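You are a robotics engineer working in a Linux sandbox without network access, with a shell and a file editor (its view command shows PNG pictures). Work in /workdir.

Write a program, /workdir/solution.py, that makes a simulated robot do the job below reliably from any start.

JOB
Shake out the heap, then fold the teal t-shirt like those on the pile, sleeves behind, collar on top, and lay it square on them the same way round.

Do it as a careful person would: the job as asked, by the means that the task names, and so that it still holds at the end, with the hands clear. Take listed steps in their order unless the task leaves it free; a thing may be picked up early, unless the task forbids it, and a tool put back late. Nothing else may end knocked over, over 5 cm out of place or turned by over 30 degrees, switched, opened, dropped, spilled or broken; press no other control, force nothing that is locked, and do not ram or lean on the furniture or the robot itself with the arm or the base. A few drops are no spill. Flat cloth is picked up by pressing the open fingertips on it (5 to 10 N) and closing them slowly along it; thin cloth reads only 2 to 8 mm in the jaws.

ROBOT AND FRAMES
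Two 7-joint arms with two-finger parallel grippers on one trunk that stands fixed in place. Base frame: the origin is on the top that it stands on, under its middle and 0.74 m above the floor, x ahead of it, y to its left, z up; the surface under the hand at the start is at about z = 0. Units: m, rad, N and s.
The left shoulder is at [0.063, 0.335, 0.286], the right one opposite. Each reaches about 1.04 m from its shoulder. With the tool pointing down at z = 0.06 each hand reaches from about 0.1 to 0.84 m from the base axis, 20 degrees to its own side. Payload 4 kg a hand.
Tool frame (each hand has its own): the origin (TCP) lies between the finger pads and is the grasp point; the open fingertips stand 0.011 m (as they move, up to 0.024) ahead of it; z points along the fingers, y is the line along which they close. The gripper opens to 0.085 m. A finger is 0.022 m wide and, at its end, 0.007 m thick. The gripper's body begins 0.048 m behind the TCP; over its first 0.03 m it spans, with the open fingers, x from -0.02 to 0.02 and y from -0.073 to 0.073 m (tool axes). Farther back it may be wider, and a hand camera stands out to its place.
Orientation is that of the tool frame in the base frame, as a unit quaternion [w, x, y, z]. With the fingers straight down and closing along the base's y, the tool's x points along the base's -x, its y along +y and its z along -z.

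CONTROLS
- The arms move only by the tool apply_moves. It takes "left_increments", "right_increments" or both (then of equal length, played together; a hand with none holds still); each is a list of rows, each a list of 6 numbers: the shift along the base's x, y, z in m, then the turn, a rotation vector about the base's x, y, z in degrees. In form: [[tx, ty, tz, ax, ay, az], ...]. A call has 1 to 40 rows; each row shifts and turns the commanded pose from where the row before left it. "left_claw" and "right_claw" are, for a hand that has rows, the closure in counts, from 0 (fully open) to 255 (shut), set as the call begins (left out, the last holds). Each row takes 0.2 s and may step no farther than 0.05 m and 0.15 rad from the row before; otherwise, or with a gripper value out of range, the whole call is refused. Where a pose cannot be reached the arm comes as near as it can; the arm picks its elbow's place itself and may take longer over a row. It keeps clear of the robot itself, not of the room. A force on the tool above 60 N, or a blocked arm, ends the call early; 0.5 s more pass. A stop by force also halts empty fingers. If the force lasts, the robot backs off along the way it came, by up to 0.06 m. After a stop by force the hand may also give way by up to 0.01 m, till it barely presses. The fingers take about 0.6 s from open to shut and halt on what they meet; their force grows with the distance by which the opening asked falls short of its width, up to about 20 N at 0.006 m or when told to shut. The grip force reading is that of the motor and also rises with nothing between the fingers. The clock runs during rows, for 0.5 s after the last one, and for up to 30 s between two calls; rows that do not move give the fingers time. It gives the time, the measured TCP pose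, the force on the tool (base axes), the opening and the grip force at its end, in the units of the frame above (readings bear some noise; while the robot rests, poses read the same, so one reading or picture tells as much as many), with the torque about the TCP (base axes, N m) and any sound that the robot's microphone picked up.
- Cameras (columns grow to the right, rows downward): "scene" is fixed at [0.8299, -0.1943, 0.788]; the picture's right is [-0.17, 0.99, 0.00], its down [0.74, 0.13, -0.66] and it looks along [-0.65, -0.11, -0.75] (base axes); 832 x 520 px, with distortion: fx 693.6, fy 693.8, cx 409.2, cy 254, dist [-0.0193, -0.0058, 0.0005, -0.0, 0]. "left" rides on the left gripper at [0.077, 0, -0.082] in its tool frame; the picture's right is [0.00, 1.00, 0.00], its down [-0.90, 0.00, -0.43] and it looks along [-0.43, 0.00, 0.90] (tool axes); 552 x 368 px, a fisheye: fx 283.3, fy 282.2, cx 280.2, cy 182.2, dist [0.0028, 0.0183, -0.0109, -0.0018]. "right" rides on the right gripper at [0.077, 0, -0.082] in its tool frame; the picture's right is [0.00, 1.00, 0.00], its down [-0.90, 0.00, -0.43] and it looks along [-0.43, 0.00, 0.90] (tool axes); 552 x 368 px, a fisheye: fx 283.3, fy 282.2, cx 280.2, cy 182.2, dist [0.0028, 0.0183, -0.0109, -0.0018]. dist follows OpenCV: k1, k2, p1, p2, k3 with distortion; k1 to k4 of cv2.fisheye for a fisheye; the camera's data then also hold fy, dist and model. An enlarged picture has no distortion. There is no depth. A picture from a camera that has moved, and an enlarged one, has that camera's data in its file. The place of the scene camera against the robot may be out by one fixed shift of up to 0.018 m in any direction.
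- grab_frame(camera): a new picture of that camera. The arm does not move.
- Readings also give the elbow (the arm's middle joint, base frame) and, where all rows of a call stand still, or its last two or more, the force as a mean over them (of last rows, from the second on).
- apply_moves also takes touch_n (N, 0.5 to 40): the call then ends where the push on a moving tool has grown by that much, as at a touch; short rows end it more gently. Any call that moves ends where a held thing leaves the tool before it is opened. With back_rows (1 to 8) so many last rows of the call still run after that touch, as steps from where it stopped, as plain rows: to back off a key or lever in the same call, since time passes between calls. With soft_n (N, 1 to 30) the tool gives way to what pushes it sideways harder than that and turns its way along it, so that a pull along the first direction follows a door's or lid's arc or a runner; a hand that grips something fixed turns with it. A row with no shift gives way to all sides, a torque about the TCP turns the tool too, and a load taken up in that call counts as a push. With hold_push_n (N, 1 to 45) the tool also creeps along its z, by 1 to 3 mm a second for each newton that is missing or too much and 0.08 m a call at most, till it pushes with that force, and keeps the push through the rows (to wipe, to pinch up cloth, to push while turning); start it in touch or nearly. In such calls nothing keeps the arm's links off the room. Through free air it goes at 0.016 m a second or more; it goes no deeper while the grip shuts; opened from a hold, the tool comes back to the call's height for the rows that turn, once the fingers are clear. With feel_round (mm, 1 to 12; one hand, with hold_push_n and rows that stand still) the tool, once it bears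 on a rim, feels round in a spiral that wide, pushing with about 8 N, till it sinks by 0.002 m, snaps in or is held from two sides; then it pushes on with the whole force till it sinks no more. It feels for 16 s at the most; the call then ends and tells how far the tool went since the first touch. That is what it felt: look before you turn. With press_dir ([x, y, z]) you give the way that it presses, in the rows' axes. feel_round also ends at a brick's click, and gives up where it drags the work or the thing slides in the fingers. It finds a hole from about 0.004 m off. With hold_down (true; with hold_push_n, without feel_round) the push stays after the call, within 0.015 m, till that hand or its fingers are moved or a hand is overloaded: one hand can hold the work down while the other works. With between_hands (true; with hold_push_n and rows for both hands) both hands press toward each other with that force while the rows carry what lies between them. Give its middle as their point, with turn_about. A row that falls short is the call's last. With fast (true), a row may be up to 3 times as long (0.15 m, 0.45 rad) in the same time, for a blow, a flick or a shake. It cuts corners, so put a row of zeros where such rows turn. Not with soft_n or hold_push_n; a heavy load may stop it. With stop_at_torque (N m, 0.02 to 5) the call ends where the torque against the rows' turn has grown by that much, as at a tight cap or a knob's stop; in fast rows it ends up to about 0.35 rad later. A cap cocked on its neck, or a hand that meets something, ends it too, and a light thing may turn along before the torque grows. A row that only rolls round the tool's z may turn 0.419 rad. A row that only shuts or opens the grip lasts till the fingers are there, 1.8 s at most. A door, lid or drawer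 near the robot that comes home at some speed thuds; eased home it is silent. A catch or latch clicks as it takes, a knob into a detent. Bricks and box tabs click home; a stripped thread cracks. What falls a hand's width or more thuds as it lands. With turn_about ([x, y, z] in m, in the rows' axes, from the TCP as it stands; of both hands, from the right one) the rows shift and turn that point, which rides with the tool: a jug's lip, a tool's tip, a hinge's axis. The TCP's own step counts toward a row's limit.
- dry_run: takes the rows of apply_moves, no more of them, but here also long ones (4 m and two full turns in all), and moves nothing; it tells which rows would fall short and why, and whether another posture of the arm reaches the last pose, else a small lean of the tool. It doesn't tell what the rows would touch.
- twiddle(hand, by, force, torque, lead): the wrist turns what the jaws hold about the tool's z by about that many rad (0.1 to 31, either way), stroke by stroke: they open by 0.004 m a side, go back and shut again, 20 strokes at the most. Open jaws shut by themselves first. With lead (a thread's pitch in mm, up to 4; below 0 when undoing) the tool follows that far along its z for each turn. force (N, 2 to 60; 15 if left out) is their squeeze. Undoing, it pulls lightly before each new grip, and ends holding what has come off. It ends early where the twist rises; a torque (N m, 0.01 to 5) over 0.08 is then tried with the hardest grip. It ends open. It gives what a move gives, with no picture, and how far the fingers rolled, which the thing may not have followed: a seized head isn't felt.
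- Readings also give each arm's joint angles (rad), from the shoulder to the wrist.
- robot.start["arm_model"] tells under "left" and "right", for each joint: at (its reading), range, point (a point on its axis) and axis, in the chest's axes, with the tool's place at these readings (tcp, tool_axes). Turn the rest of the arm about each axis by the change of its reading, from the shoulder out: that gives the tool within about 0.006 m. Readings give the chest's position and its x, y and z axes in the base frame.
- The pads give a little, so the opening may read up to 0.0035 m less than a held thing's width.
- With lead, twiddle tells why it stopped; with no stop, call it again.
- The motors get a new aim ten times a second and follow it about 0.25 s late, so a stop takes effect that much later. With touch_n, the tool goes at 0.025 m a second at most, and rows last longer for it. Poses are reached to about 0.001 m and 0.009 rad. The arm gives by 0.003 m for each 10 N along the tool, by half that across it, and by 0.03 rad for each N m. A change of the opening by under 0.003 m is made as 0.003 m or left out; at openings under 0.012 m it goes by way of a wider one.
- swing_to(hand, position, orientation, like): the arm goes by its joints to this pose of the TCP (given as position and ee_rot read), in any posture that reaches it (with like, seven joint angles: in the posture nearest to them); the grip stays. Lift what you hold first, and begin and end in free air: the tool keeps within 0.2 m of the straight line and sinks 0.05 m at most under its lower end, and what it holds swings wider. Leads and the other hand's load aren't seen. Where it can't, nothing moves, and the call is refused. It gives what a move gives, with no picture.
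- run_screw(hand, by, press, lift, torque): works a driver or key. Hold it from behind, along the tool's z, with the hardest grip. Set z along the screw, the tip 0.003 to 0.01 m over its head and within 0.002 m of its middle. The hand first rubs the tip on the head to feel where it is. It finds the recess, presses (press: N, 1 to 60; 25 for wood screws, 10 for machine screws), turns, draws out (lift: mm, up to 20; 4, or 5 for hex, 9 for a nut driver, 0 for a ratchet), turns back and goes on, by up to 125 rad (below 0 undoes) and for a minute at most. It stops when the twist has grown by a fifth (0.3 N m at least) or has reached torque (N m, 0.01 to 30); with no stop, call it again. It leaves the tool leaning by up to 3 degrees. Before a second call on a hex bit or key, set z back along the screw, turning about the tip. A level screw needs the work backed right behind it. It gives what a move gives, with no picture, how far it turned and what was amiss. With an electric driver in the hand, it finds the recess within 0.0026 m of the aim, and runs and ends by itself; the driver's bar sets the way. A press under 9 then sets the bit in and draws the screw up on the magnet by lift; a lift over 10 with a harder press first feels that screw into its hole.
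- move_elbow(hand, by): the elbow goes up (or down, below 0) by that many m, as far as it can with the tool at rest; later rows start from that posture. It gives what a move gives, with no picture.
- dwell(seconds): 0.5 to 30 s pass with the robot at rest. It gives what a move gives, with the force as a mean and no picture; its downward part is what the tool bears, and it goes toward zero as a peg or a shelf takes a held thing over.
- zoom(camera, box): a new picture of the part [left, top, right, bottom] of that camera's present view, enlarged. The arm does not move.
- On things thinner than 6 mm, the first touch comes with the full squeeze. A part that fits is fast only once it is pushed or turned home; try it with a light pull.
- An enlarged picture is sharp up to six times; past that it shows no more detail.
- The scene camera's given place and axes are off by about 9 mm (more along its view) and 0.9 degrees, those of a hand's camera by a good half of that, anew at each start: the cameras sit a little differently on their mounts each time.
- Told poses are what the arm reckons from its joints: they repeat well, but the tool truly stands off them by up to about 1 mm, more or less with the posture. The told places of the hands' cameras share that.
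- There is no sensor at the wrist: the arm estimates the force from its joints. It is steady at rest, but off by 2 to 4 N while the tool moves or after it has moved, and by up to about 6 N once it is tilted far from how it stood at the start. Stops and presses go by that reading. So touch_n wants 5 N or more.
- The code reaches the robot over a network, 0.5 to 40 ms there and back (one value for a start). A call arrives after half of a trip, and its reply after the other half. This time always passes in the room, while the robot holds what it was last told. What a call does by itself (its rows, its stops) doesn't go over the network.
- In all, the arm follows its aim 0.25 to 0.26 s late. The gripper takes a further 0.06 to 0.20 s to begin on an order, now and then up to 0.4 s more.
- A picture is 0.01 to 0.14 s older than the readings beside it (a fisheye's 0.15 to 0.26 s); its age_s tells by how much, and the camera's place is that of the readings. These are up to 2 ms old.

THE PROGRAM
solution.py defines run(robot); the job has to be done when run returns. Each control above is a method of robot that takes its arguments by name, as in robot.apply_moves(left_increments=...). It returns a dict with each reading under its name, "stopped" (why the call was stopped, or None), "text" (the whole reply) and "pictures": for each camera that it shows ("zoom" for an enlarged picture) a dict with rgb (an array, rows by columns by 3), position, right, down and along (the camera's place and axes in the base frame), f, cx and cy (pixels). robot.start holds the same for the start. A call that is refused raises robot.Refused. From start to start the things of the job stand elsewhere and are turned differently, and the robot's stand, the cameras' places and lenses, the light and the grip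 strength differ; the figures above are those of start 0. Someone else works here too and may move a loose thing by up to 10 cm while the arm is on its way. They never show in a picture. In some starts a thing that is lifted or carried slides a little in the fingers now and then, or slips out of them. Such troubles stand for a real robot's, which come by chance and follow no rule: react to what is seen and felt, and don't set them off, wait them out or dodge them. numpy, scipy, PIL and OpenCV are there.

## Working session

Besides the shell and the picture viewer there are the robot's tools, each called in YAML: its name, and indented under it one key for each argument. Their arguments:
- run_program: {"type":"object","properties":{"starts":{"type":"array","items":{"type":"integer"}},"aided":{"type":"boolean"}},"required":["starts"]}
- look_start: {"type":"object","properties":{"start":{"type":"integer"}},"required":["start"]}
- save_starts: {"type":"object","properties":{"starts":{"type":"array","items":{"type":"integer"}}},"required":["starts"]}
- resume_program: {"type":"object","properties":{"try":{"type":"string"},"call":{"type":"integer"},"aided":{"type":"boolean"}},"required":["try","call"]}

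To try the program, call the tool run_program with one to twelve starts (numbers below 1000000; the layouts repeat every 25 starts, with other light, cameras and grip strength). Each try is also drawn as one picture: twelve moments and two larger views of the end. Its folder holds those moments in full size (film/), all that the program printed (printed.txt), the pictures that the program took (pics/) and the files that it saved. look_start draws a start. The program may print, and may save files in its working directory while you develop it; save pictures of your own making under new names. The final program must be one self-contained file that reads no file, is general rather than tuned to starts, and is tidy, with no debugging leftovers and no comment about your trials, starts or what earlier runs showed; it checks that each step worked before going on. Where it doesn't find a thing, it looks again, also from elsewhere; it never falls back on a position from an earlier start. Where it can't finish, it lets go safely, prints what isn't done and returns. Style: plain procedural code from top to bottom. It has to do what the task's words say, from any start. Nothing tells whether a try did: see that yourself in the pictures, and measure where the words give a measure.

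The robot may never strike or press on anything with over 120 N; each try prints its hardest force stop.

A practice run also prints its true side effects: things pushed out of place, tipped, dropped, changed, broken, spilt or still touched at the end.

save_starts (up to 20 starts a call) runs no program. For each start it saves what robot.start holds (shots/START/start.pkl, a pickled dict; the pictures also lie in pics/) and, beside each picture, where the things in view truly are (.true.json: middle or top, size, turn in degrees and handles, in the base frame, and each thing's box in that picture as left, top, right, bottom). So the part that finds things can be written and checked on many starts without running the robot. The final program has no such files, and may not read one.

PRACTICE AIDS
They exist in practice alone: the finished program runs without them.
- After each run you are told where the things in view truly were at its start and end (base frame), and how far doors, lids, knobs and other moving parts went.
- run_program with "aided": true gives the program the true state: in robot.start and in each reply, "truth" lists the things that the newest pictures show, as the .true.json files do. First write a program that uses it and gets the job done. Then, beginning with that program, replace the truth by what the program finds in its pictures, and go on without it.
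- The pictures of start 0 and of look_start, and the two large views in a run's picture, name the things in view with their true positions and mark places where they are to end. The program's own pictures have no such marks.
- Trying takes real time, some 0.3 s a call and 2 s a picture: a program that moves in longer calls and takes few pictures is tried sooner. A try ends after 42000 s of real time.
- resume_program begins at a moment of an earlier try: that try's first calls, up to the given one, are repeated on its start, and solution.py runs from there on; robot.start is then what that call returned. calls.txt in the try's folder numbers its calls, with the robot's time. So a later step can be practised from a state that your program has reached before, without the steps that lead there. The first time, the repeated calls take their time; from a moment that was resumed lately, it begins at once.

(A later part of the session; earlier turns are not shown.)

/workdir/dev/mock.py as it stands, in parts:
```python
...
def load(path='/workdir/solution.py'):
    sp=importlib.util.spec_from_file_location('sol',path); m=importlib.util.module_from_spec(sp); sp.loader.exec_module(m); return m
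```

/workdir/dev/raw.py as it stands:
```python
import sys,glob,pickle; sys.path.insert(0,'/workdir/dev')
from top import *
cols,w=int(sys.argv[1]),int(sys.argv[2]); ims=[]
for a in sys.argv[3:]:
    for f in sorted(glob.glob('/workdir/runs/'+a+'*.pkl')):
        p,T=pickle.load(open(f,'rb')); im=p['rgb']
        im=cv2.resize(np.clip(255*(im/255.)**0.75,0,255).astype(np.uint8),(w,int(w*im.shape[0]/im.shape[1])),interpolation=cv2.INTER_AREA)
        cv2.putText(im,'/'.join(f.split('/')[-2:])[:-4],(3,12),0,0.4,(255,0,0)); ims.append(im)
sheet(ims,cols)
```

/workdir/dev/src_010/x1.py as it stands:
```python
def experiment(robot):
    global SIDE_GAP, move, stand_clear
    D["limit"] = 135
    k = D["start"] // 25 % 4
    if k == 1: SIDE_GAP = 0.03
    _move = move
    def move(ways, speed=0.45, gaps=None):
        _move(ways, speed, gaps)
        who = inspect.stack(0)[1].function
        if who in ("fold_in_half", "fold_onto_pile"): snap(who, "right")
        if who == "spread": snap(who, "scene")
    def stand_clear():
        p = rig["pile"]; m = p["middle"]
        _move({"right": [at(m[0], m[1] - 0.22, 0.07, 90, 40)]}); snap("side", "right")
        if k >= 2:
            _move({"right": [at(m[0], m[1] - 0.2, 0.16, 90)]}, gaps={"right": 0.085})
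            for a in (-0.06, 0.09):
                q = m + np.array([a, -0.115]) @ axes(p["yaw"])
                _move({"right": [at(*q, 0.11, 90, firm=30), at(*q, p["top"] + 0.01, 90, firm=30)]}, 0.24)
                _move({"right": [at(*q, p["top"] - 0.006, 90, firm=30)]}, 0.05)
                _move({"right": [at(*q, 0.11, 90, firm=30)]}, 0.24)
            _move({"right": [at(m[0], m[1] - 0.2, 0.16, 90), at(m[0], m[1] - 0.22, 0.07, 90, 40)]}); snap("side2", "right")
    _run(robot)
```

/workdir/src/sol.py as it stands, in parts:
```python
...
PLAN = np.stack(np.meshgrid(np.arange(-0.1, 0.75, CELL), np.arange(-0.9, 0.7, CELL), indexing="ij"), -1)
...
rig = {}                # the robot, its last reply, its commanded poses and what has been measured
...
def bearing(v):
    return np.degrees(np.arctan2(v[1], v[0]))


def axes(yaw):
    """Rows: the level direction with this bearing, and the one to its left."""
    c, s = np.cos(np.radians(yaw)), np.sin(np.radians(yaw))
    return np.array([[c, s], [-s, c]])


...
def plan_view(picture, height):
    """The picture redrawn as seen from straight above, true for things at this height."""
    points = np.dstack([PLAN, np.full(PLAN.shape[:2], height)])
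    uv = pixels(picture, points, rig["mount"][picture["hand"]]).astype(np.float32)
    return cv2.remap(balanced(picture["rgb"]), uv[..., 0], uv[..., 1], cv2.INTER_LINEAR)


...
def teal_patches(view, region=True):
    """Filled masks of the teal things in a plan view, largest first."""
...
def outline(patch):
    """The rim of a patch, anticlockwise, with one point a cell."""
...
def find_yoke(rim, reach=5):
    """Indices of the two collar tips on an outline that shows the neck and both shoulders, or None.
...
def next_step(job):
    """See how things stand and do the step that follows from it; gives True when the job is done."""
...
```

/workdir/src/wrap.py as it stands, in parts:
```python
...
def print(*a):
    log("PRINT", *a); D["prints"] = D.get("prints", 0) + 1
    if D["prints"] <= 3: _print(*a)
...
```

View /workdir/pics/m1.png

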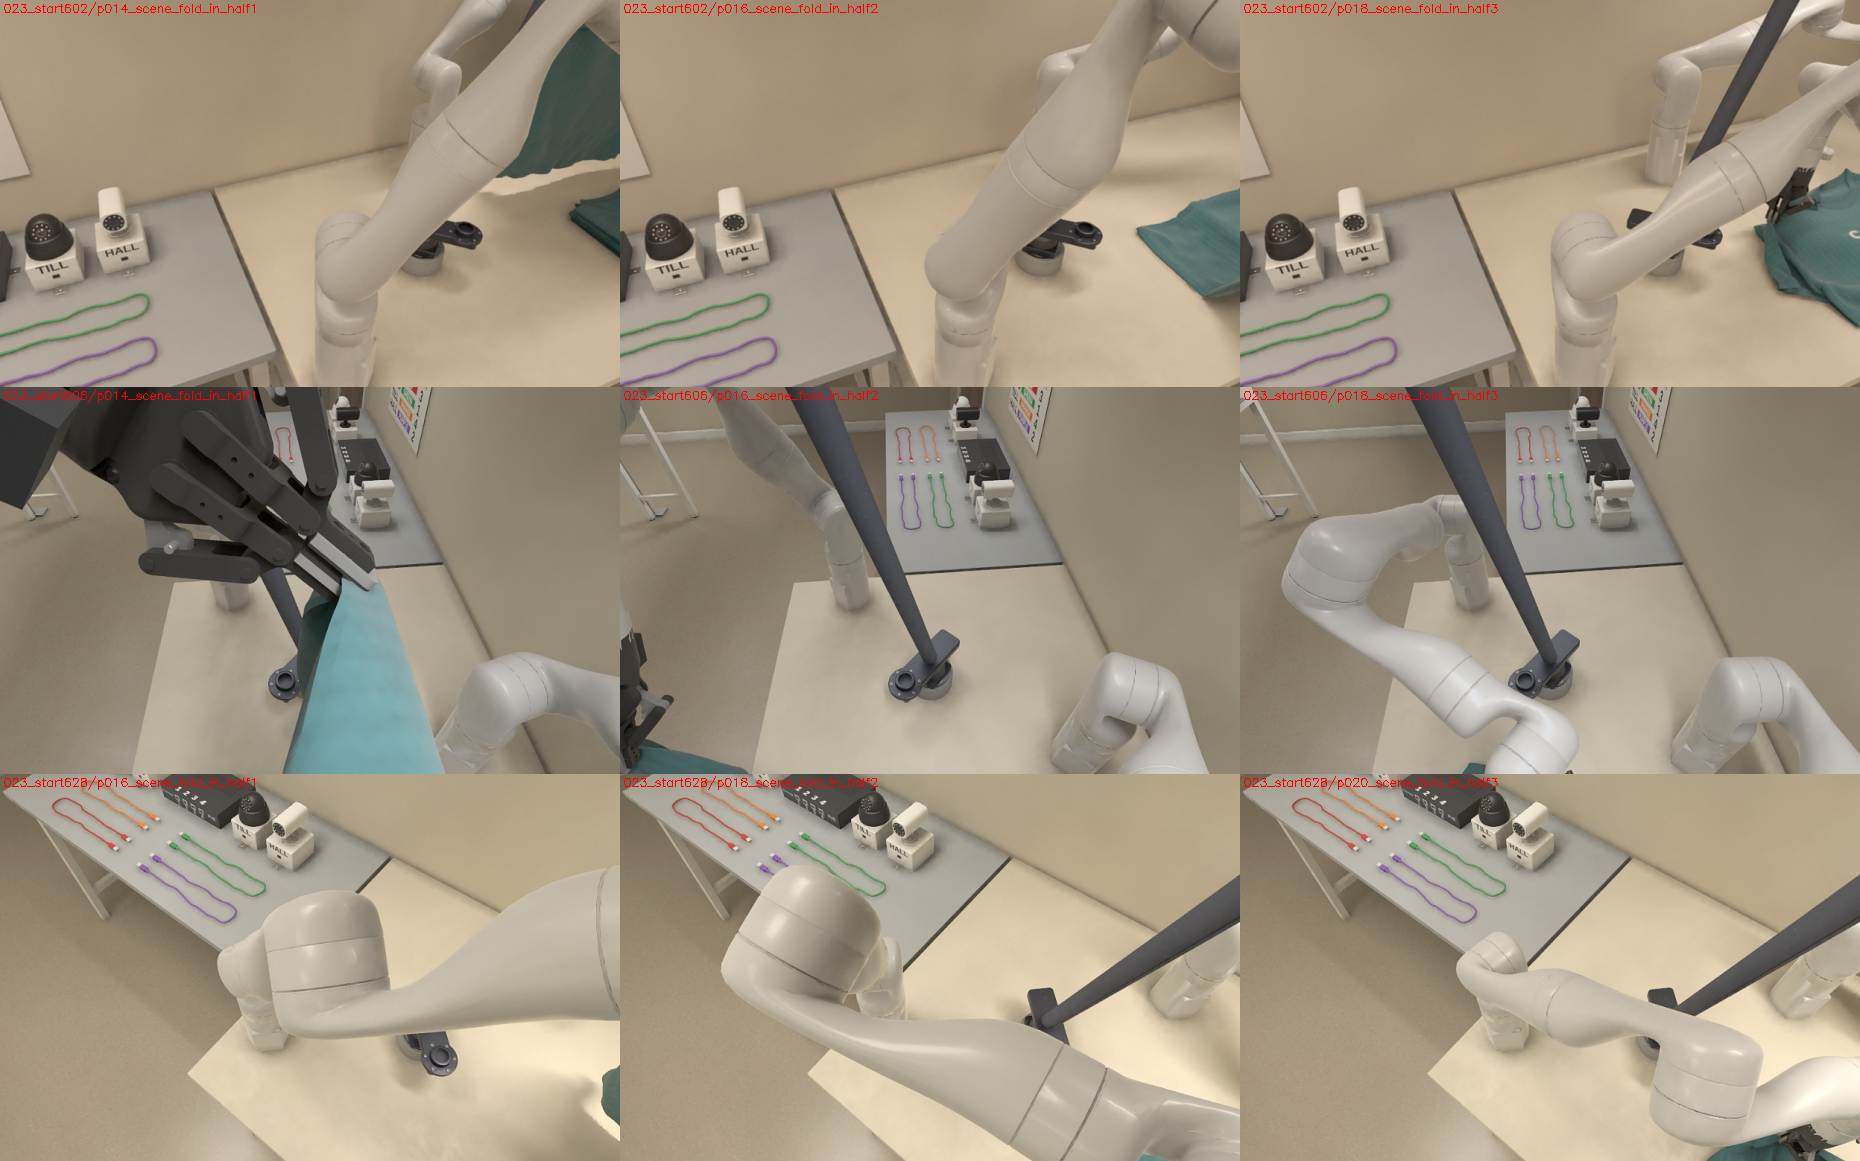

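View /workdir/pics/m.png

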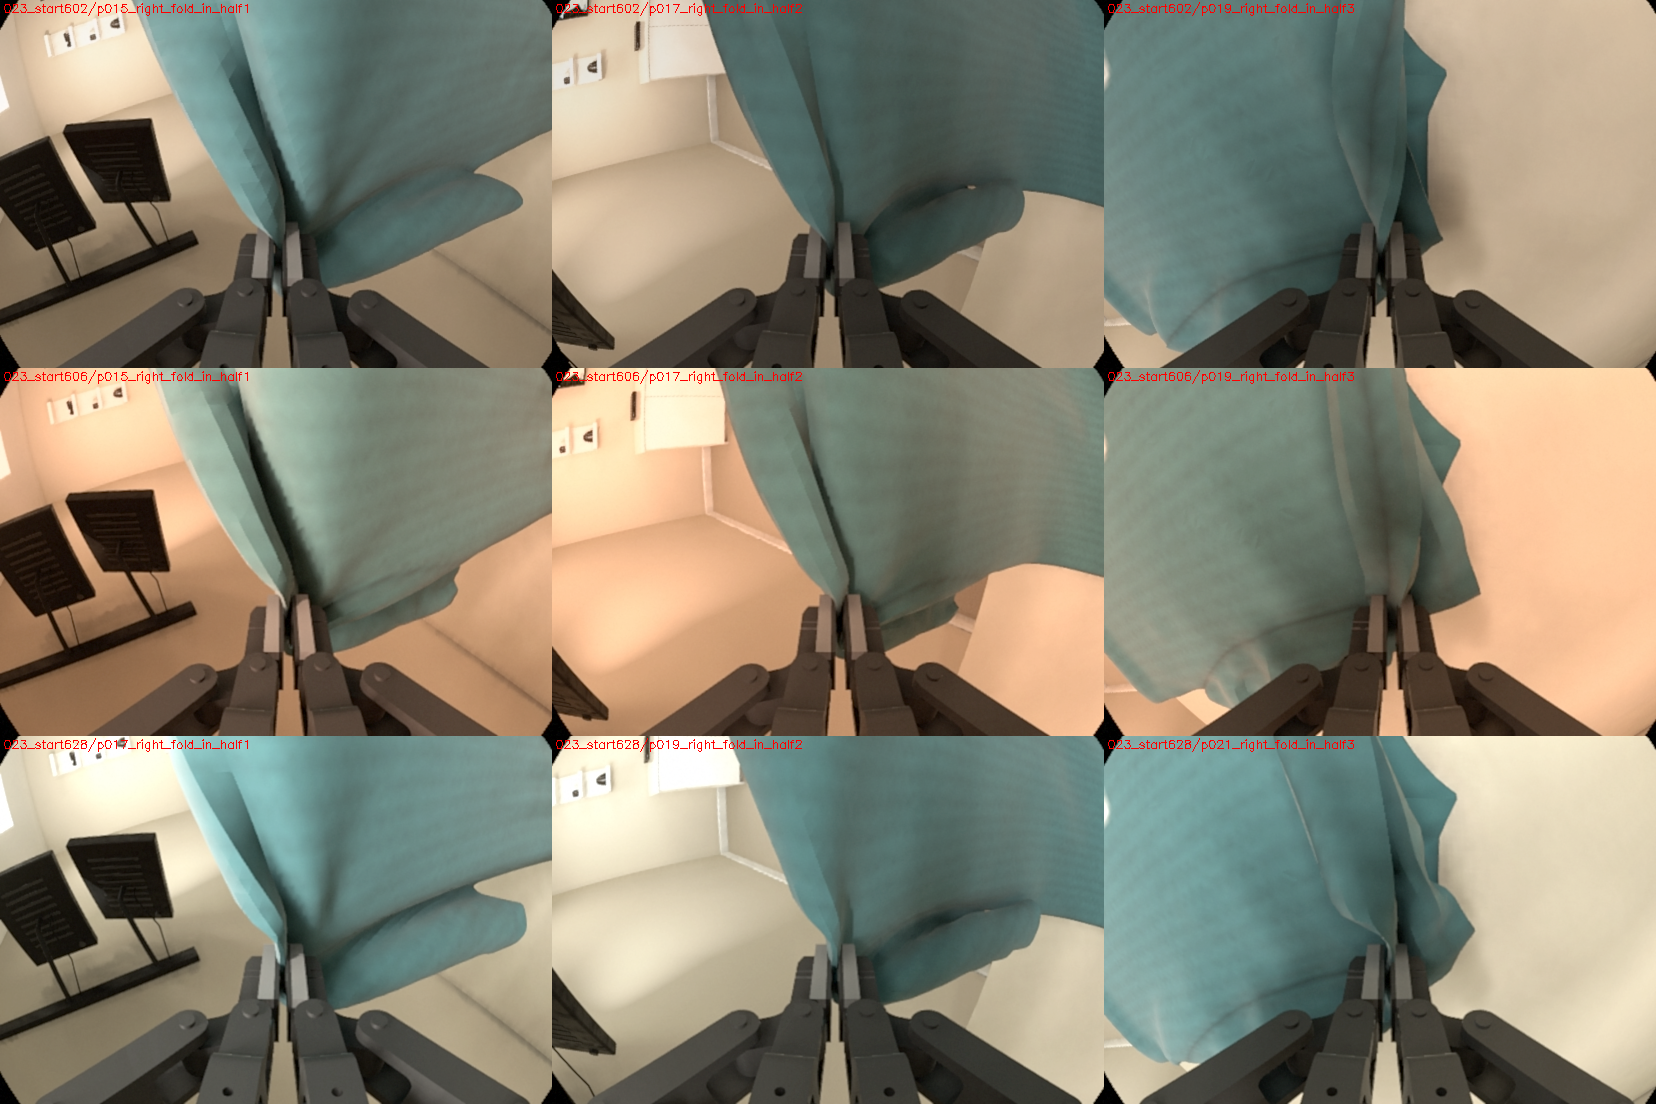

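```bash
cd /workdir && for n in 010 011 012 013 014 015 016 017; do d=$(ls -d runs/${n}_* | head -1); echo $d $(ls $d | grep pkl | tr '\n' ' ' | cut -c1-700); done; cat dev/half.py; grep -n "def fold_in_half" -A32 dev/src_017/c_job.py
```

```text
runs/010_start107 p001_right_measure_pile.pkl p002_right_measure_pile.pkl p003_right_measure_pile.pkl p004_right_measure_pile.pkl p005_right_measure_pile.pkl p006_right_measure_pile.pkl p007_right_measure_pile.pkl p008_right_measure_pile.pkl p009_right_measure_pile.pkl p010_right_measure_pile.pkl p011_right_measure_pile.pkl p012_right_measure_pile.pkl p013_right_measure_pile.pkl p014_right_measure_pile.pkl p015_right_measure_pile.pkl p016_right_measure_pile.pkl p017_right_measure_pile.pkl p018_right_measure_pile.pkl p019_right_measure_pile.pkl p020_right_measure_pile.pkl p021_right_measure_pile.pkl p022_right_measure_pile.pkl p023_right_measure_pile.pkl p024_right_measure_pile.pkl p025_right_measure_pile.pkl
runs/011_start108 trace.pkl
runs/012_start108 p001_right_measure_pile.pkl p002_right_run.pkl p003_right_run.pkl p004_right_run.pkl p005_right_run.pkl p006_right_survey.pkl trace.pkl
runs/013_start107 p001_right_measure_pile.pkl p002_right_run.pkl p003_right_run.pkl p004_right_run.pkl p005_right_run.pkl p006_right_survey.pkl p007_right_see_heap.pkl p008_right_shake_out.pkl p009_scene_spread.pkl p010_scene_spread.pkl p011_right_next_step.pkl p012_right_side.pkl trace.pkl
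runs/014_start107 p001_right_measure_pile.pkl p002_right_run.pkl p003_right_run.pkl p004_right_run.pkl p005_right_run.pkl p006_right_survey.pkl p007_right_see_heap.pkl p008_right_shake_out.pkl p009_scene_spread.pkl p010_scene_spread.pkl p011_right_next_step.pkl p012_right_fold_in_half.pkl p013_right_fold_in_half.pkl p014_right_fold_in_half.pkl p015_right_next_step.pkl p016_right_measure_pile.pkl p017_right_fold_onto_pile.pkl p018_right_fold_onto_pile.pkl p019_right_fold_onto_pile.pkl p020_right_lies_square.pkl p021_right_side.pkl trace.pkl
runs/015_start200 p001_right_measure_pile.pkl p002_right_run.pkl p003_right_run.pkl p004_right_run.pkl p005_right_run.pkl p006_right_survey.pkl p007_right_see_heap.pkl p008_right_shake_out.pkl p009_right_next_step.pkl p010_right_fold_in_half.pkl p011_right_fold_in_half.pkl p012_right_fold_in_half.pkl p013_right_next_step.pkl p014_right_measure_pile.pkl p015_right_pinched.pkl p016_right_fold_onto_pile.pkl p017_right_fold_onto_pile.pkl p018_right_fold_onto_pile.pkl p019_right_fold_onto_pile.pkl p020_right_lies_square.pkl p021_right_side.pkl trace.pkl
runs/016_start307 p001_right_measure_pile.pkl p002_right_run.pkl p003_right_run.pkl p004_right_run.pkl p005_right_run.pkl p006_right_survey.pkl p007_right_see_heap.pkl p008_right_shake_out.pkl p009_right_next_step.pkl p010_right_fold_in_half.pkl p011_right_fold_in_half.pkl p012_right_fold_in_half.pkl p013_right_next_step.pkl p014_right_measure_pile.pkl p015_right_fold_onto_pile.pkl p016_right_fold_onto_pile.pkl p017_right_fold_onto_pile.pkl p018_right_fold_onto_pile.pkl p019_right_lies_square.pkl p020_right_side.pkl trace.pkl
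runs/017_start400 p001_right_measure_pile.pkl p002_right_run.pkl p003_right_run.pkl p004_right_run.pkl p005_right_run.pkl p006_right_survey.pkl p007_right_see_heap.pkl p008_right_shake_out.pkl p009_right_next_step.pkl p010_right_next_step.pkl p011_right_measure_pile.pkl p012_right_lies_square.pkl trace.pkl
import sys,glob; sys.path.insert(0,'/workdir/dev')
from top import *
ims=[]
for d in sorted(sum([glob.glob('/workdir/runs/'+a+'*') for a in sys.argv[1:]],[])):
    f=sorted(glob.glob(d+'/p*next_step.pkl'))
    if f: ims.append(top(f[-1],(0.1,0.6,-0.78,-0.02),0.004,0.002))
sheet(ims,4)
138:def fold_in_half(shoulders, length):
139-    """Hang the shirt by its shoulders, lay its lower half down going out and the rest on it coming back."""
140-    pinch(shoulders, 0.04)
141-    span = np.clip(np.linalg.norm(np.subtract(shoulders["left"], shoulders["right"])[:2]), 0.38, 0.42)
142-    middle = np.clip(rig["pile"]["near"] - 0.33, -0.47, -0.39)
143-    fold = rig["edge"] - 0.028
144-    upper = length - 0.059
145-    lower = SHIRT_LENGTH - length
146-    y = {hand: middle + SIDE[hand] * span / 2 for hand in HANDS}
147-
148-    def hanging(*path):
149-        return {hand: [at(x, y[hand] + aside, z, -90, SIDE[hand] * SLOPE, 3, -25) for x, aside, z in path]
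150-                for hand in HANDS}
151-
152-    def lying(*path):
153-        return {hand: [at(x, y[hand], z, -90 - SIDE[hand] * SLOPE, firm=firm) for x, z, firm in path] for hand in HANDS}
154-
155-    ways = hanging((0.3, 0.03, 0.6), (fold - lower - 0.04, 0.03, 0.62))
156-    move({hand: [at(*spot[:2], 0.2, spot[2])] + ways[hand] for hand, spot in shoulders.items()}, 0.3)
157-    set_jaws(dict.fromkeys(HANDS, 0))
158-    move(hanging((fold - lower + 0.12, 0.02, 0.53), (fold + 0.03, 0, upper + 0.03)), 0.2)
159-    move(lying((fold - upper + 0.06, 0.06, 3), (fold - upper - 0.006, 0.006, 30)), 0.2)
160-    let_go(HANDS, 0.035)
161-
162-
163-def fold_onto_pile(half):
164-    """Lift the shirt along its left side fold, so that this side hangs behind it, and lay it on the pile:
165-    the right sleeve and side first, then the front over them."""
166-    pile = rig["pile"]
167-    side = (pile["width"] + EASE) / 2
168-    ridge = SIDE_GAP / 2
169-    front = 2 * side - ridge
170-    hem = SHIRT_LENGTH - half["length"]
```

```bash
cd /workdir && ls -d runs/016_*; python3 dev/half.py 016; cp pics/m.png pics/m1.png; python3 dev/raw.py 6 310 "016_start3[0-4]*/p*right_fold_in_half"; cp pics/m.png pics/m2.png; python3 dev/raw.py 6 310 "023_*/p*right_fold_in_half"
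```

```text
runs/016_start307
runs/016_start309
runs/016_start314
runs/016_start340
runs/016_start341
runs/016_start342
runs/016_start369
runs/016_start371
runs/016_start373
runs/016_start383
runs/016_start386
runs/016_start399
```

View /workdir/pics/m1.png

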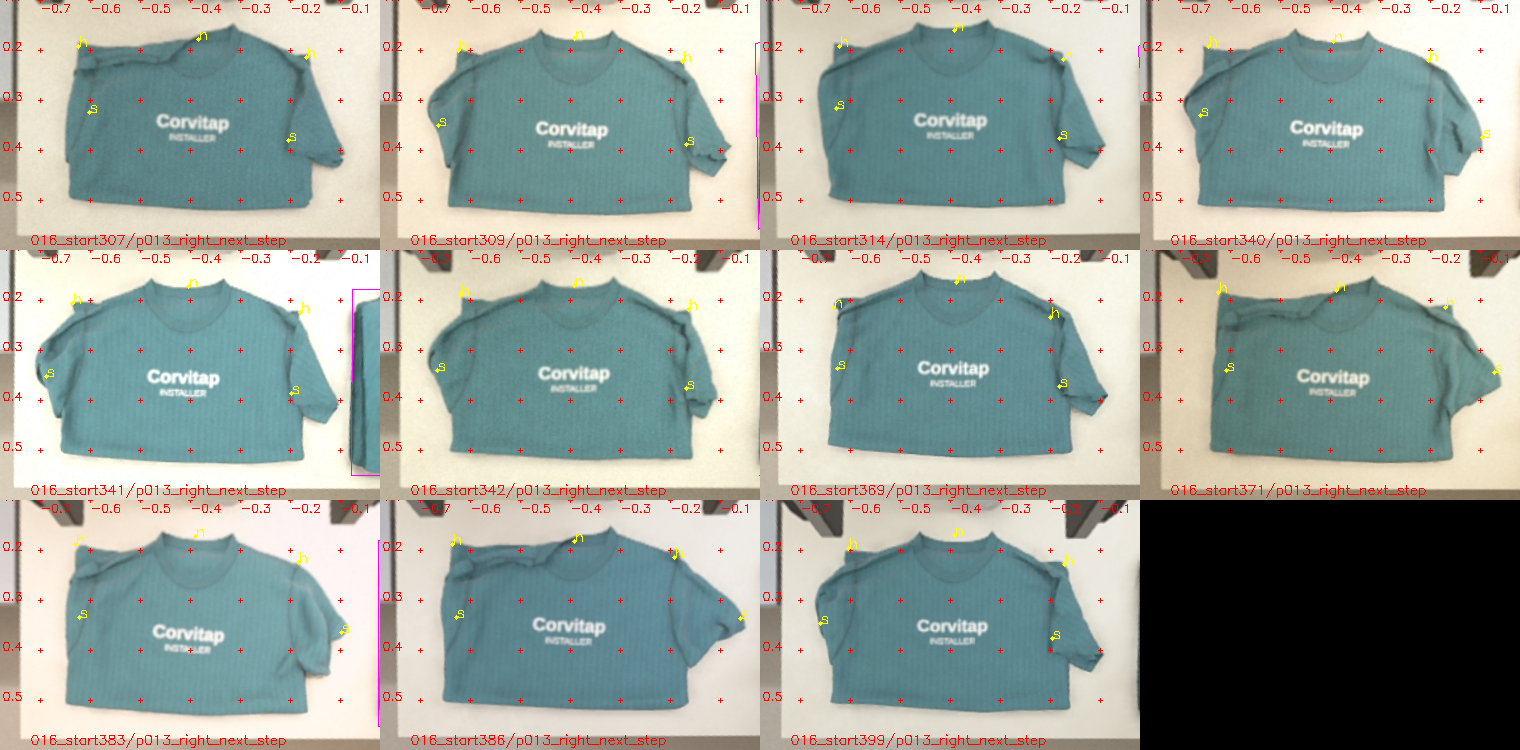

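View /workdir/pics/m2.png

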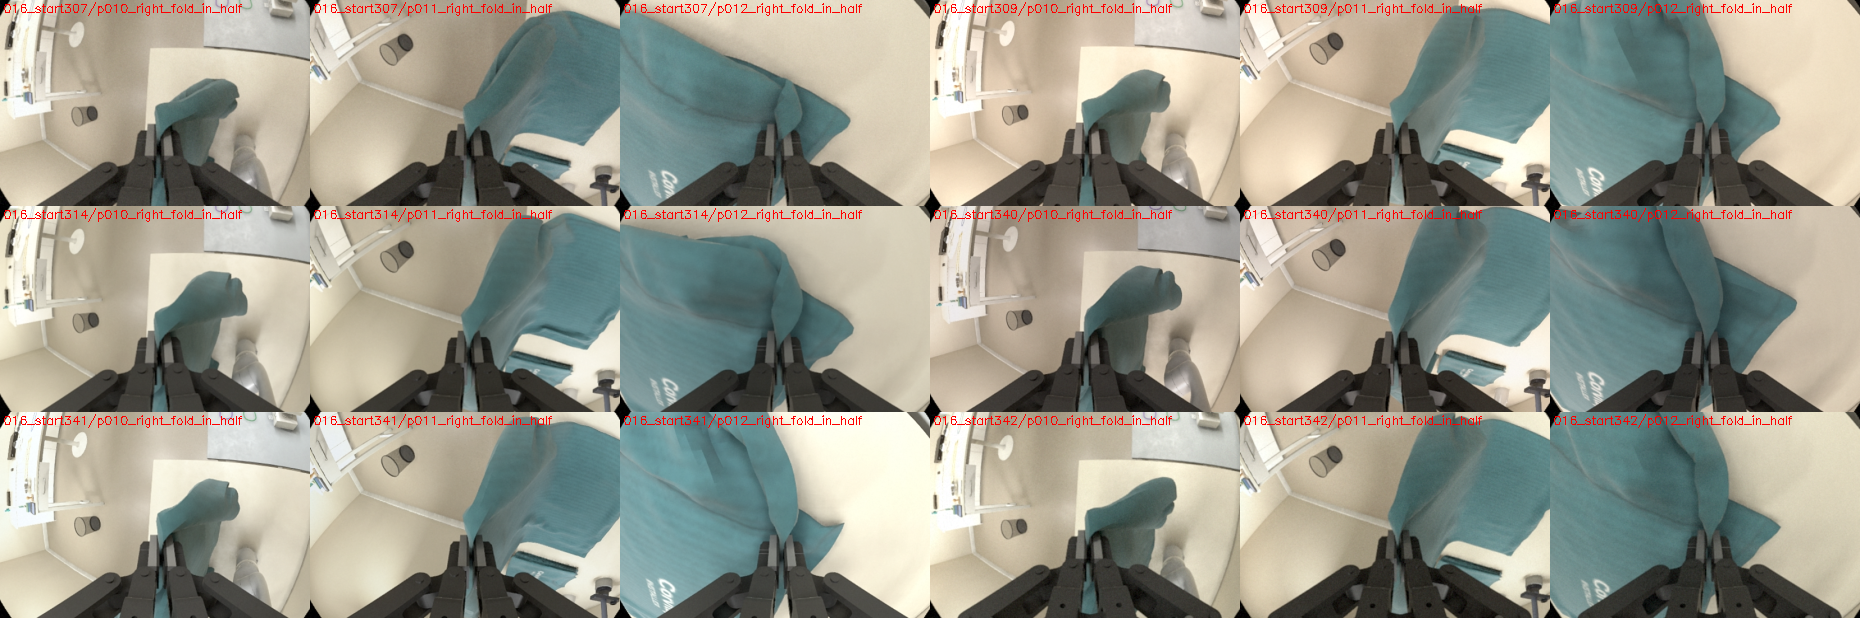

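View /workdir/pics/m.png

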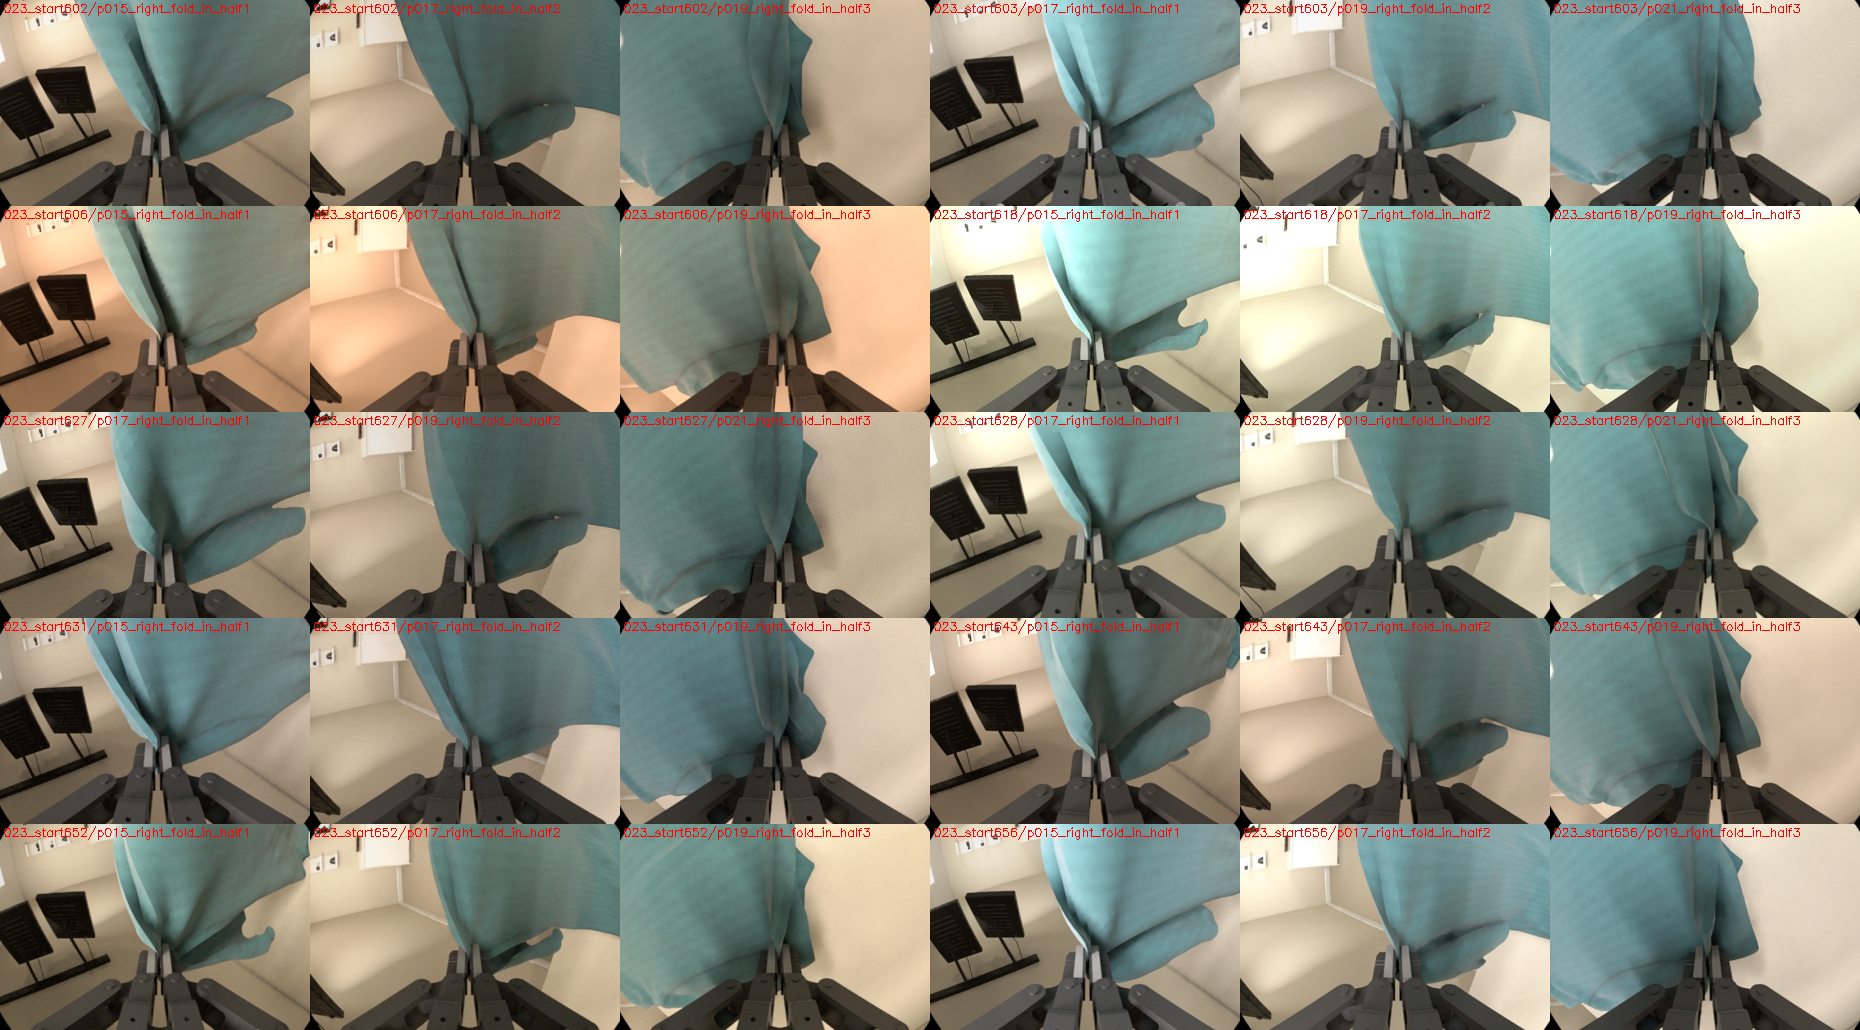

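```bash
cd /workdir && for d in runs/016_* runs/017_* runs/023_*; do echo -n "$d $(grep -E '^P |^variant|^V ' $d/log.txt | head -1 | cut -c1-100) "; grep -E "pinch<fold_in_half|set_jaws<pinch" $d/log.txt | grep -B0 -A1 "pinch<fold_in_half" | grep set_jaws | head -1 | grep -oE "g[0-9.]+/[0-9]+" | tr '\n' ' '; grep "set_jaws<fold_in_half" $d/log.txt | head -1 | grep -oE "g[0-9.]+/[0-9]+" | tr '\n' ' '; echo; done | cut -c1-200 | sed 's/P {.aside.*out.: [0-9.]*,//'
cat > dev/bias.py <<'E'
import sys,glob,pickle; sys.path[:0]=['/workdir/src','/workdir/dev']
import numpy as np, sol
from sol import *
np.set_printoptions(precision=4,suppress=True)
for a in sys.argv[1:]:
  for d in sorted(glob.glob('/workdir/runs/'+a+'*')):
    f=sorted(glob.glob(d+'/p*next_step.pkl'))
    if not f: continue
    p,T=pickle.load(open(f[0],'rb'))
    rig.clear(); rig.update(p.get('rig',{})); rig['mount']={'right':p['mount']}
    view=plan_view(p,0.004)
    near=rig['pile']['near'] if 'pile' in rig else -0.06
    pt=teal_patches(view,(PLAN[...,1]<near-0.015)|(PLAN[...,0]<0.13))
    if not pt: continue
    rim=outline(pt[0]); y=find_yoke(rim)
    if y is None or not T: continue
    s=[t for t in T if 'neck' in t][0]
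    c=rim[np.array(y)%len(rim)]; A=axes(bearing(c[1]-c[0])); mid=rim[(y[0]+y[1])//2%len(rim)]
    print(d[-12:],'true neck - seen (along, inward)',A@(np.array(s['neck'][:2])-mid),'at',mid,'top',rig.get('pile',{}).get('top'))
E
python3 dev/bias.py 016 017 023
```

```text
runs/016_start307  g2.6/42 g3.3/42 
runs/016_start309  g2.7/38 g3.0/38 
runs/016_start314  g2.9/35 g3.2/35 
runs/016_start340  g2.8/44 g3.2/44 
runs/016_start341  g3.3/28 g3.3/27 
runs/016_start342  g3.2/34 g3.2/34 
runs/016_start369  g2.8/44 g3.2/44 
runs/016_start371  g2.9/44 g3.2/43 
runs/016_start373  
runs/016_start383  g2.5/30 g3.2/30 
runs/016_start386  g2.8/40 g3.1/40 
runs/016_start399  g3.2/40 g3.2/41 
runs/017_start400  g3.3/10 g4.0/7 g3.3/10 g4.0/6 
runs/017_start401  g3.6/5 g3.9/6 g3.6/5 g3.9/6 
runs/017_start405  g6.0/4 g4.4/6 g3.2/23 g4.0/5 
runs/017_start410  g5.1/6 g5.1/5 g4.5/3 g3.2/26 
runs/017_start412  g4.9/4 g4.3/5 g2.3/32 g4.0/3 
runs/017_start423  g3.6/9 g3.9/7 g3.1/9 g3.6/6 
runs/017_start429  g2.7/6 g3.3/26 g2.7/6 g2.7/25 
runs/017_start458  g3.6/24 g3.2/24 g40.3/0 g3.2/24 
runs/017_start488  g3.7/6 g3.2/43 g3.2/6 g3.2/43 
runs/017_start516  g4.0/7 g4.0/8 g3.6/6 g3.6/8 
runs/017_start544  g7.6/8 g84.8/0 
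runs/017_start570  g4.0/6 g4.0/6 g3.6/4 g4.0/5 
runs/023_start602  'up': 0, 'gap':  g3.2/8 g4.0/5 g3.2/9 g3.6/5 
runs/023_start603  'up': 0, 'gap g3.5/5 g4.1/4 g1.9/34 g2.4/34 
runs/023_start606  'up': 0, 'gap':  g3.6/9 g4.7/9 g3.6/8 g3.9/6 
runs/023_start618  'up': 0, 'gap g4.7/5 g3.2/8 g2.9/36 g2.9/6 
runs/023_start627  'up': 0.06, 'gap g3.2/7 g4.1/2 g2.7/5 g2.7/22 
runs/023_start628  'up': 0, 'gap':  g3.6/7 g4.0/6 g3.6/6 g2.9/40 
runs/023_start631  'up': 0.06, 'gap g2.3/41 g4.3/5 g2.3/40 g2.7/41 
runs/023_start643  'up': 0, 'gap':  g4.1/7 g2.9/32 g2.3/32 g2.9/32 
runs/023_start652  'up': -0.08, 'ga g2.3/30 g4.3/3 g2.3/30 g2.3/29 
runs/023_start653  'up': 0.03, 'g 
runs/023_start656  'up': -0.08, 'ga g3.2/7 g2.7/8 g2.7/6 g2.7/7 
runs/023_start668  'up': 0.03, 'g 
016_start307 true neck - seen (along, inward) [ 0.002  -0.0033] at [ 0.4178 -0.2586] top None
016_start309 true neck - seen (along, inward) [ 0.0013 -0.0013] at [ 0.4129 -0.2448] top None
016_start314 true neck - seen (along, inward) [ 0.001  -0.0033] at [ 0.4142 -0.248 ] top None
016_start340 true neck - seen (along, inward) [ 0.0025 -0.0013] at [ 0.4138 -0.2437] top None
016_start341 true neck - seen (along, inward) [-0.0006 -0.0006] at [ 0.4122 -0.254 ] top None
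016_start342 true neck - seen (along, inward) [ 0.0008 -0.0027] at [ 0.4146 -0.2464] top None
016_start369 true neck - seen (along, inward) [ 0.0018 -0.0042] at [ 0.411  -0.2471] top None
016_start371 true neck - seen (along, inward) [ 0.0002 -0.0022] at [ 0.4135 -0.2417] top None
016_start383 true neck - seen (along, inward) [ 0.001  -0.0028] at [ 0.4167 -0.2447] top None
016_start386 true neck - seen (along, inward) [-0.0003 -0.0014] at [ 0.4117 -0.2538] top None
016_start399 true neck - seen (along, inward) [ 0.0015 -0.0019] at [ 0.4096 -0.2484] top None
017_start400 true neck - seen (along, inward) [ 0.0004 -0.0015] at [ 0.4182 -0.2473] top None
017_start401 true neck - seen (along, inward) [ 0.0012 -0.0013] at [ 0.4119 -0.2508] top None
017_start405 true neck - seen (along, inward) [ 0.002  -0.0027] at [ 0.4163 -0.2613] top None
017_start410 true neck - seen (along, inward) [ 0.0009 -0.0013] at [ 0.4107 -0.2546] top None
017_start412 true neck - seen (along, inward) [ 0.002  -0.0021] at [ 0.4159 -0.2419] top None
017_start423 true neck - seen (along, inward) [ 0.0027 -0.0027] at [ 0.4148 -0.2408] top None
017_start429 true neck - seen (along, inward) [ 0.0015 -0.0035] at [ 0.3916 -0.2595] top None
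017_start458 true neck - seen (along, inward) [ 0.     -0.0016] at [ 0.4099 -0.2461] top None
017_start488 true neck - seen (along, inward) [ 0.0019 -0.0018] at [ 0.4199 -0.2456] top None
017_start516 true neck - seen (along, inward) [ 0.0012 -0.0007] at [ 0.4102 -0.2614] top None
017_start544 true neck - seen (along, inward) [-0.0028 -0.0018] at [ 0.3087 -0.7292] top None
017_start570 true neck - seen (along, inward) [-0.0008 -0.0028] at [ 0.4124 -0.2562] top None
023_start602 true neck - seen (along, inward) [ 0.0023 -0.0016] at [ 0.3452 -0.1336] top 0.03373247075502416
023_start603 true neck - seen (along, inward) [ 0.0004 -0.0007] at [ 0.3328 -0.1468] top 0.032711437086406635
023_start606 true neck - seen (along, inward) [ 0.     -0.0047] at [ 0.3296 -0.149 ] top 0.03611159065751432
023_start618 true neck - seen (along, inward) [ 0.0005 -0.0014] at [ 0.3357 -0.1325] top 0.034324728213295456
023_start627 true neck - seen (along, inward) [ 0.0026 -0.0052] at [ 0.3347 -0.1847] top 0.03858627171342804
023_start628 true neck - seen (along, inward) [ 0.0019 -0.004 ] at [ 0.3302 -0.1664] top 0.037186119870551856
023_start631 true neck - seen (along, inward) [ 0.0001 -0.0021] at [ 0.3326 -0.1886] top 0.03419720006703534
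023_start643 true neck - seen (along, inward) [ 0.0018 -0.0045] at [ 0.3461 -0.1787] top 0.036925114334478516
023_start652 true neck - seen (along, inward) [ 0.0013 -0.0019] at [ 0.3452 -0.1213] top 0.034300573746253255
023_start656 true neck - seen (along, inward) [-0.0001 -0.0036] at [ 0.3422 -0.1281] top 0.03549967707891955
```

```bash
cd /workdir && for d in runs/016_*; do echo $d $(head -1 $d/log.txt | cut -c1-160); done; ls runs/016_start307 | grep -v pkl; cat src/x1.py | head -30
```

```text
runs/016_start307 [4s t=7.0 c1] swing_to swing<survey | l [0.44 0.44 0.324] F[0 0 2] g85.1/0 q[-0.2 0.2 0. 1.6 -0. 1.4 0.3] | r [ 0.37 -0.525 0.382] F[0 0 0] g85.1/0 q
runs/016_start309 [4s t=6.8 c1] swing_to swing<survey | l [0.44 0.44 0.324] F[ 0 0 -1] g85.1/0 q[-0.2 0.2 0. 1.6 -0. 1.4 0.3] | r [ 0.416 -0.469 0.329] F[ 0 0 -1] g85
runs/016_start314 [4s t=6.8 c1] swing_to swing<survey | l [0.44 0.44 0.324] F[ 0 -1 0] g85.2/0 q[-0.3 0.2 -0. 1.6 -0. 1.4 0.3] | r [ 0.387 -0.489 0.342] F[ 0 -1 0] g85
runs/016_start340 [4s t=6.5 c1] swing_to swing<survey | l [0.44 0.44 0.324] F[ 1 -2 2] g85.2/0 q[-0.3 0.2 0. 1.6 -0. 1.4 0.3] | r [ 0.382 -0.454 0.32 ] F[0 0 0] g85.2/
runs/016_start341 [4s t=6.5 c1] swing_to swing<survey | l [0.44 0.44 0.324] F[1 0 0] g85.2/0 q[-0.3 0.2 0. 1.6 -0. 1.4 0.3] | r [ 0.366 -0.448 0.372] F[0 0 0] g85.2/0 q
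runs/016_start342 [4s t=7.2 c1] swing_to swing<survey | l [0.44 0.44 0.324] F[2 1 0] g85.2/0 q[-0.3 0.2 0. 1.6 -0. 1.4 0.3] | r [ 0.402 -0.597 0.329] F[0 0 0] g85.2/0 q
runs/016_start369 [4s t=6.7 c1] swing_to swing<survey | l [0.44 0.44 0.324] F[3 0 1] g85.1/0 q[-0.3 0.2 0. 1.6 -0. 1.4 0.3] | r [ 0.379 -0.523 0.352] F[0 0 0] g85.1/0 q
runs/016_start371 [4s t=7.1 c1] swing_to swing<survey | l [0.44 0.44 0.324] F[-2 -1 1] g85.1/0 q[-0.3 0.2 0. 1.6 -0. 1.4 0.3] | r [ 0.412 -0.453 0.347] F[0 0 0] g85.1/
runs/016_start373 [4s t=6.8 c1] swing_to swing<survey | l [0.44 0.44 0.324] F[0 0 1] g85.2/0 q[-0.3 0.2 0. 1.6 -0. 1.4 0.3] | r [ 0.471 -0.538 0.309] F[-1 0 0] g85.2/
runs/016_start383 [4s t=6.9 c1] swing_to swing<survey | l [0.441 0.44 0.324] F[ 2 0 -1] g85.1/0 q[-0.3 0.2 0. 1.6 -0. 1.4 0.3] | r [ 0.393 -0.489 0.372] F[0 0 0] g85.1/
runs/016_start386 [4s t=6.8 c1] swing_to swing<survey | l [0.44 0.44 0.324] F[ 0 -1 -1] g85.3/0 q[-0.3 0.2 0. 1.6 -0. 1.4 0.3] | r [ 0.396 -0.512 0.327] F[0 0 0] g85.3/
runs/016_start399 [4s t=7.2 c1] swing_to swing<survey | l [0.44 0.44 0.324] F[ 1 0 -1] g85.3/0 q[-0.3 0.2 0. 1.6 -0. 1.4 0.3] | r [ 0.457 -0.483 0.334] F[0 0 0] g85.3/
calls.txt
film
film.png
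log.txt
pics
printed.txt
solution.py
def experiment(robot):
    global move, lies_square, pick_up, find_half_fold
    D["limit"] = 420
    k = D["start"] // 25 % 8
    _move, _sq, _pick, _half = move, lies_square, pick_up, find_half_fold
    seen = {}
    def once(name, n=1):
        seen[name] = seen.get(name, 0) + 1
        return seen[name] == n
    def move(ways, speed=0.45, gaps=None):
        _move(ways, speed, gaps)
        who = inspect.stack(0)[1].function
        if k == 1 and who == "shake" and once(who): set_jaws({"left": 0.04}); raise RuntimeError("injected drop")
        if k == 2 and who == "fold_in_half" and once(who): set_jaws({"left": 0.04}); raise RuntimeError("injected slip")
        if k == 3 and who == "fold_onto_pile" and once(who): set_jaws({"right": 0.04}); raise RuntimeError("injected slip")
    def lies_square(): return _sq() and not (k == 4 and once("sq"))
    def pick_up(hand, *a): _pick("right" if k == 5 and once("pick") else hand, *a)
    def find_half_fold(*a):
        r = _half(*a)
        return None if r and k == 6 and once("half") else r
    _run(robot)
```

```bash
cd /workdir && grep -n "^P = " -A3 runs/016_start307/solution.py; sed -n '/^def experiment/,$p' runs/016_start307/solution.py; sed -n '/^def fold_in_half/,/^def fold_onto/p' runs/016_start307/solution.py; grep -n "spots.append" runs/016_start307/solution.py; sed -n '/^def experiment/,$p' runs/015_start200/solution.py;  grep -n "^P = " -A3 runs/015_start200/solution.py; python3 dev/half.py 017
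```

```text
def experiment(robot):
    global SIDE_GAP, STAGES, move, stand_clear, shake, lies_square, pinch
    _shake, _sq, _pinch = shake, lies_square, pinch
    def lies_square(): _sq(); return True
    def shake(hand):
        D["shakes"] = D.get("shakes", 0) + 1
        if D["shakes"] > 1: raise Stop()
        _shake(hand)
    def pinch(*a):
        _pinch(*a)
    D["limit"] = 215
    k = D["start"] // 25 % 4
    V.update([{}, dict(twist=20), dict(twist=20, lean=-15), dict(twist=20, lean=-15, drag=0.06)][k])
    _move = move
    def move(ways, speed=0.45, gaps=None):
        _move(ways, speed, gaps)
        who = inspect.stack(0)[1].function
        if who in ("fold_in_half", "fold_onto_pile"): snap(who, "right")
    def stand_clear():
        if "edge" not in rig or any(map(holds, HANDS)): return
        p = rig["pile"]; m = p["middle"]
        _move({"right": [at(m[0], m[1] - 0.22, 0.07, 90, 40)]}); snap("side", "right")
    _run(robot)
def fold_in_half(shoulders, length):
    """Hang the shirt by its shoulders, lay its lower half down going out and the rest on it coming back.
    Gives the spots at which the shoulders then lie."""
    pinch(shoulders, 0.04)
    span = np.clip(np.linalg.norm(np.subtract(shoulders["left"], shoulders["right"])[:2]), 0.38, 0.42)
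    middle = np.clip(rig["pile"]["near"] - 0.33, -0.47, -0.39)
    fold = rig["edge"] - 0.028
    upper = length - 0.059
    lower = SHIRT_LENGTH - length
    y = {hand: middle + SIDE[hand] * span / 2 for hand in HANDS}

    def hanging(*path):
        return {hand: [at(x, y[hand] + aside, z, -90, SIDE[hand] * SLOPE, 3, -25) for x, aside, z in path]
                for hand in HANDS}

    def lying(*path):
        return {hand: [at(x, y[hand], z, -90 - SIDE[hand] * SLOPE, firm=firm) for x, z, firm in path] for hand in HANDS}

    ways = hanging((0.3, 0.04, 0.6), (fold - lower - 0.04, 0.04, 0.62))
    move({hand: [at(*spot[:2], 0.2, spot[2])] + ways[hand] for hand, spot in shoulders.items()}, 0.3)
    set_jaws(dict.fromkeys(HANDS, 0))
    move(hanging((fold - lower + 0.12, 0.025, 0.53), (fold + 0.03, 0, upper + 0.03)), 0.2)
    move(lying((fold - upper + 0.06, 0.06, 3), (fold - upper - 0.006, 0.006, 30)), 0.2)
    spots = {hand: where(hand)[[0, 1, 3]] for hand in HANDS}
    let_go(HANDS, 0.035)
    return spots


def fold_onto_pile(half):
492:        spots.append(np.r_[rim[i % len(rim)] + 0.01 * axes(yaw)[1], yaw])
def experiment(robot):
    global SIDE_GAP, STAGES, move, stand_clear, shake, lies_square, pinch
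    _shake, _sq, _pinch = shake, lies_square, pinch
    def lies_square(): _sq(); return True
    def shake(hand):
        D["shakes"] = D.get("shakes", 0) + 1
        if D["shakes"] > 1: raise Stop()
        _shake(hand)
    def pinch(*a):
        _pinch(*a)
        if inspect.stack(0)[1].function == "fold_onto_pile": snap("pinched", "right")
    D["limit"] = 215
    k = D["start"] // 25 % 4
    SIDE_GAP, STAGES = [(0.04, 1), (0.06, 1), (0.06, 4), (0.08, 1)][k]
    _move = move
    def move(ways, speed=0.45, gaps=None):
        _move(ways, speed, gaps)
        who = inspect.stack(0)[1].function
        if who in ("fold_in_half", "fold_onto_pile"): snap(who, "right")
    def stand_clear():
        if "edge" not in rig or any(map(holds, HANDS)): return
        p = rig["pile"]; m = p["middle"]
        _move({"right": [at(m[0], m[1] - 0.22, 0.07, 90, 40)]}); snap("side", "right")
    _run(robot)
```

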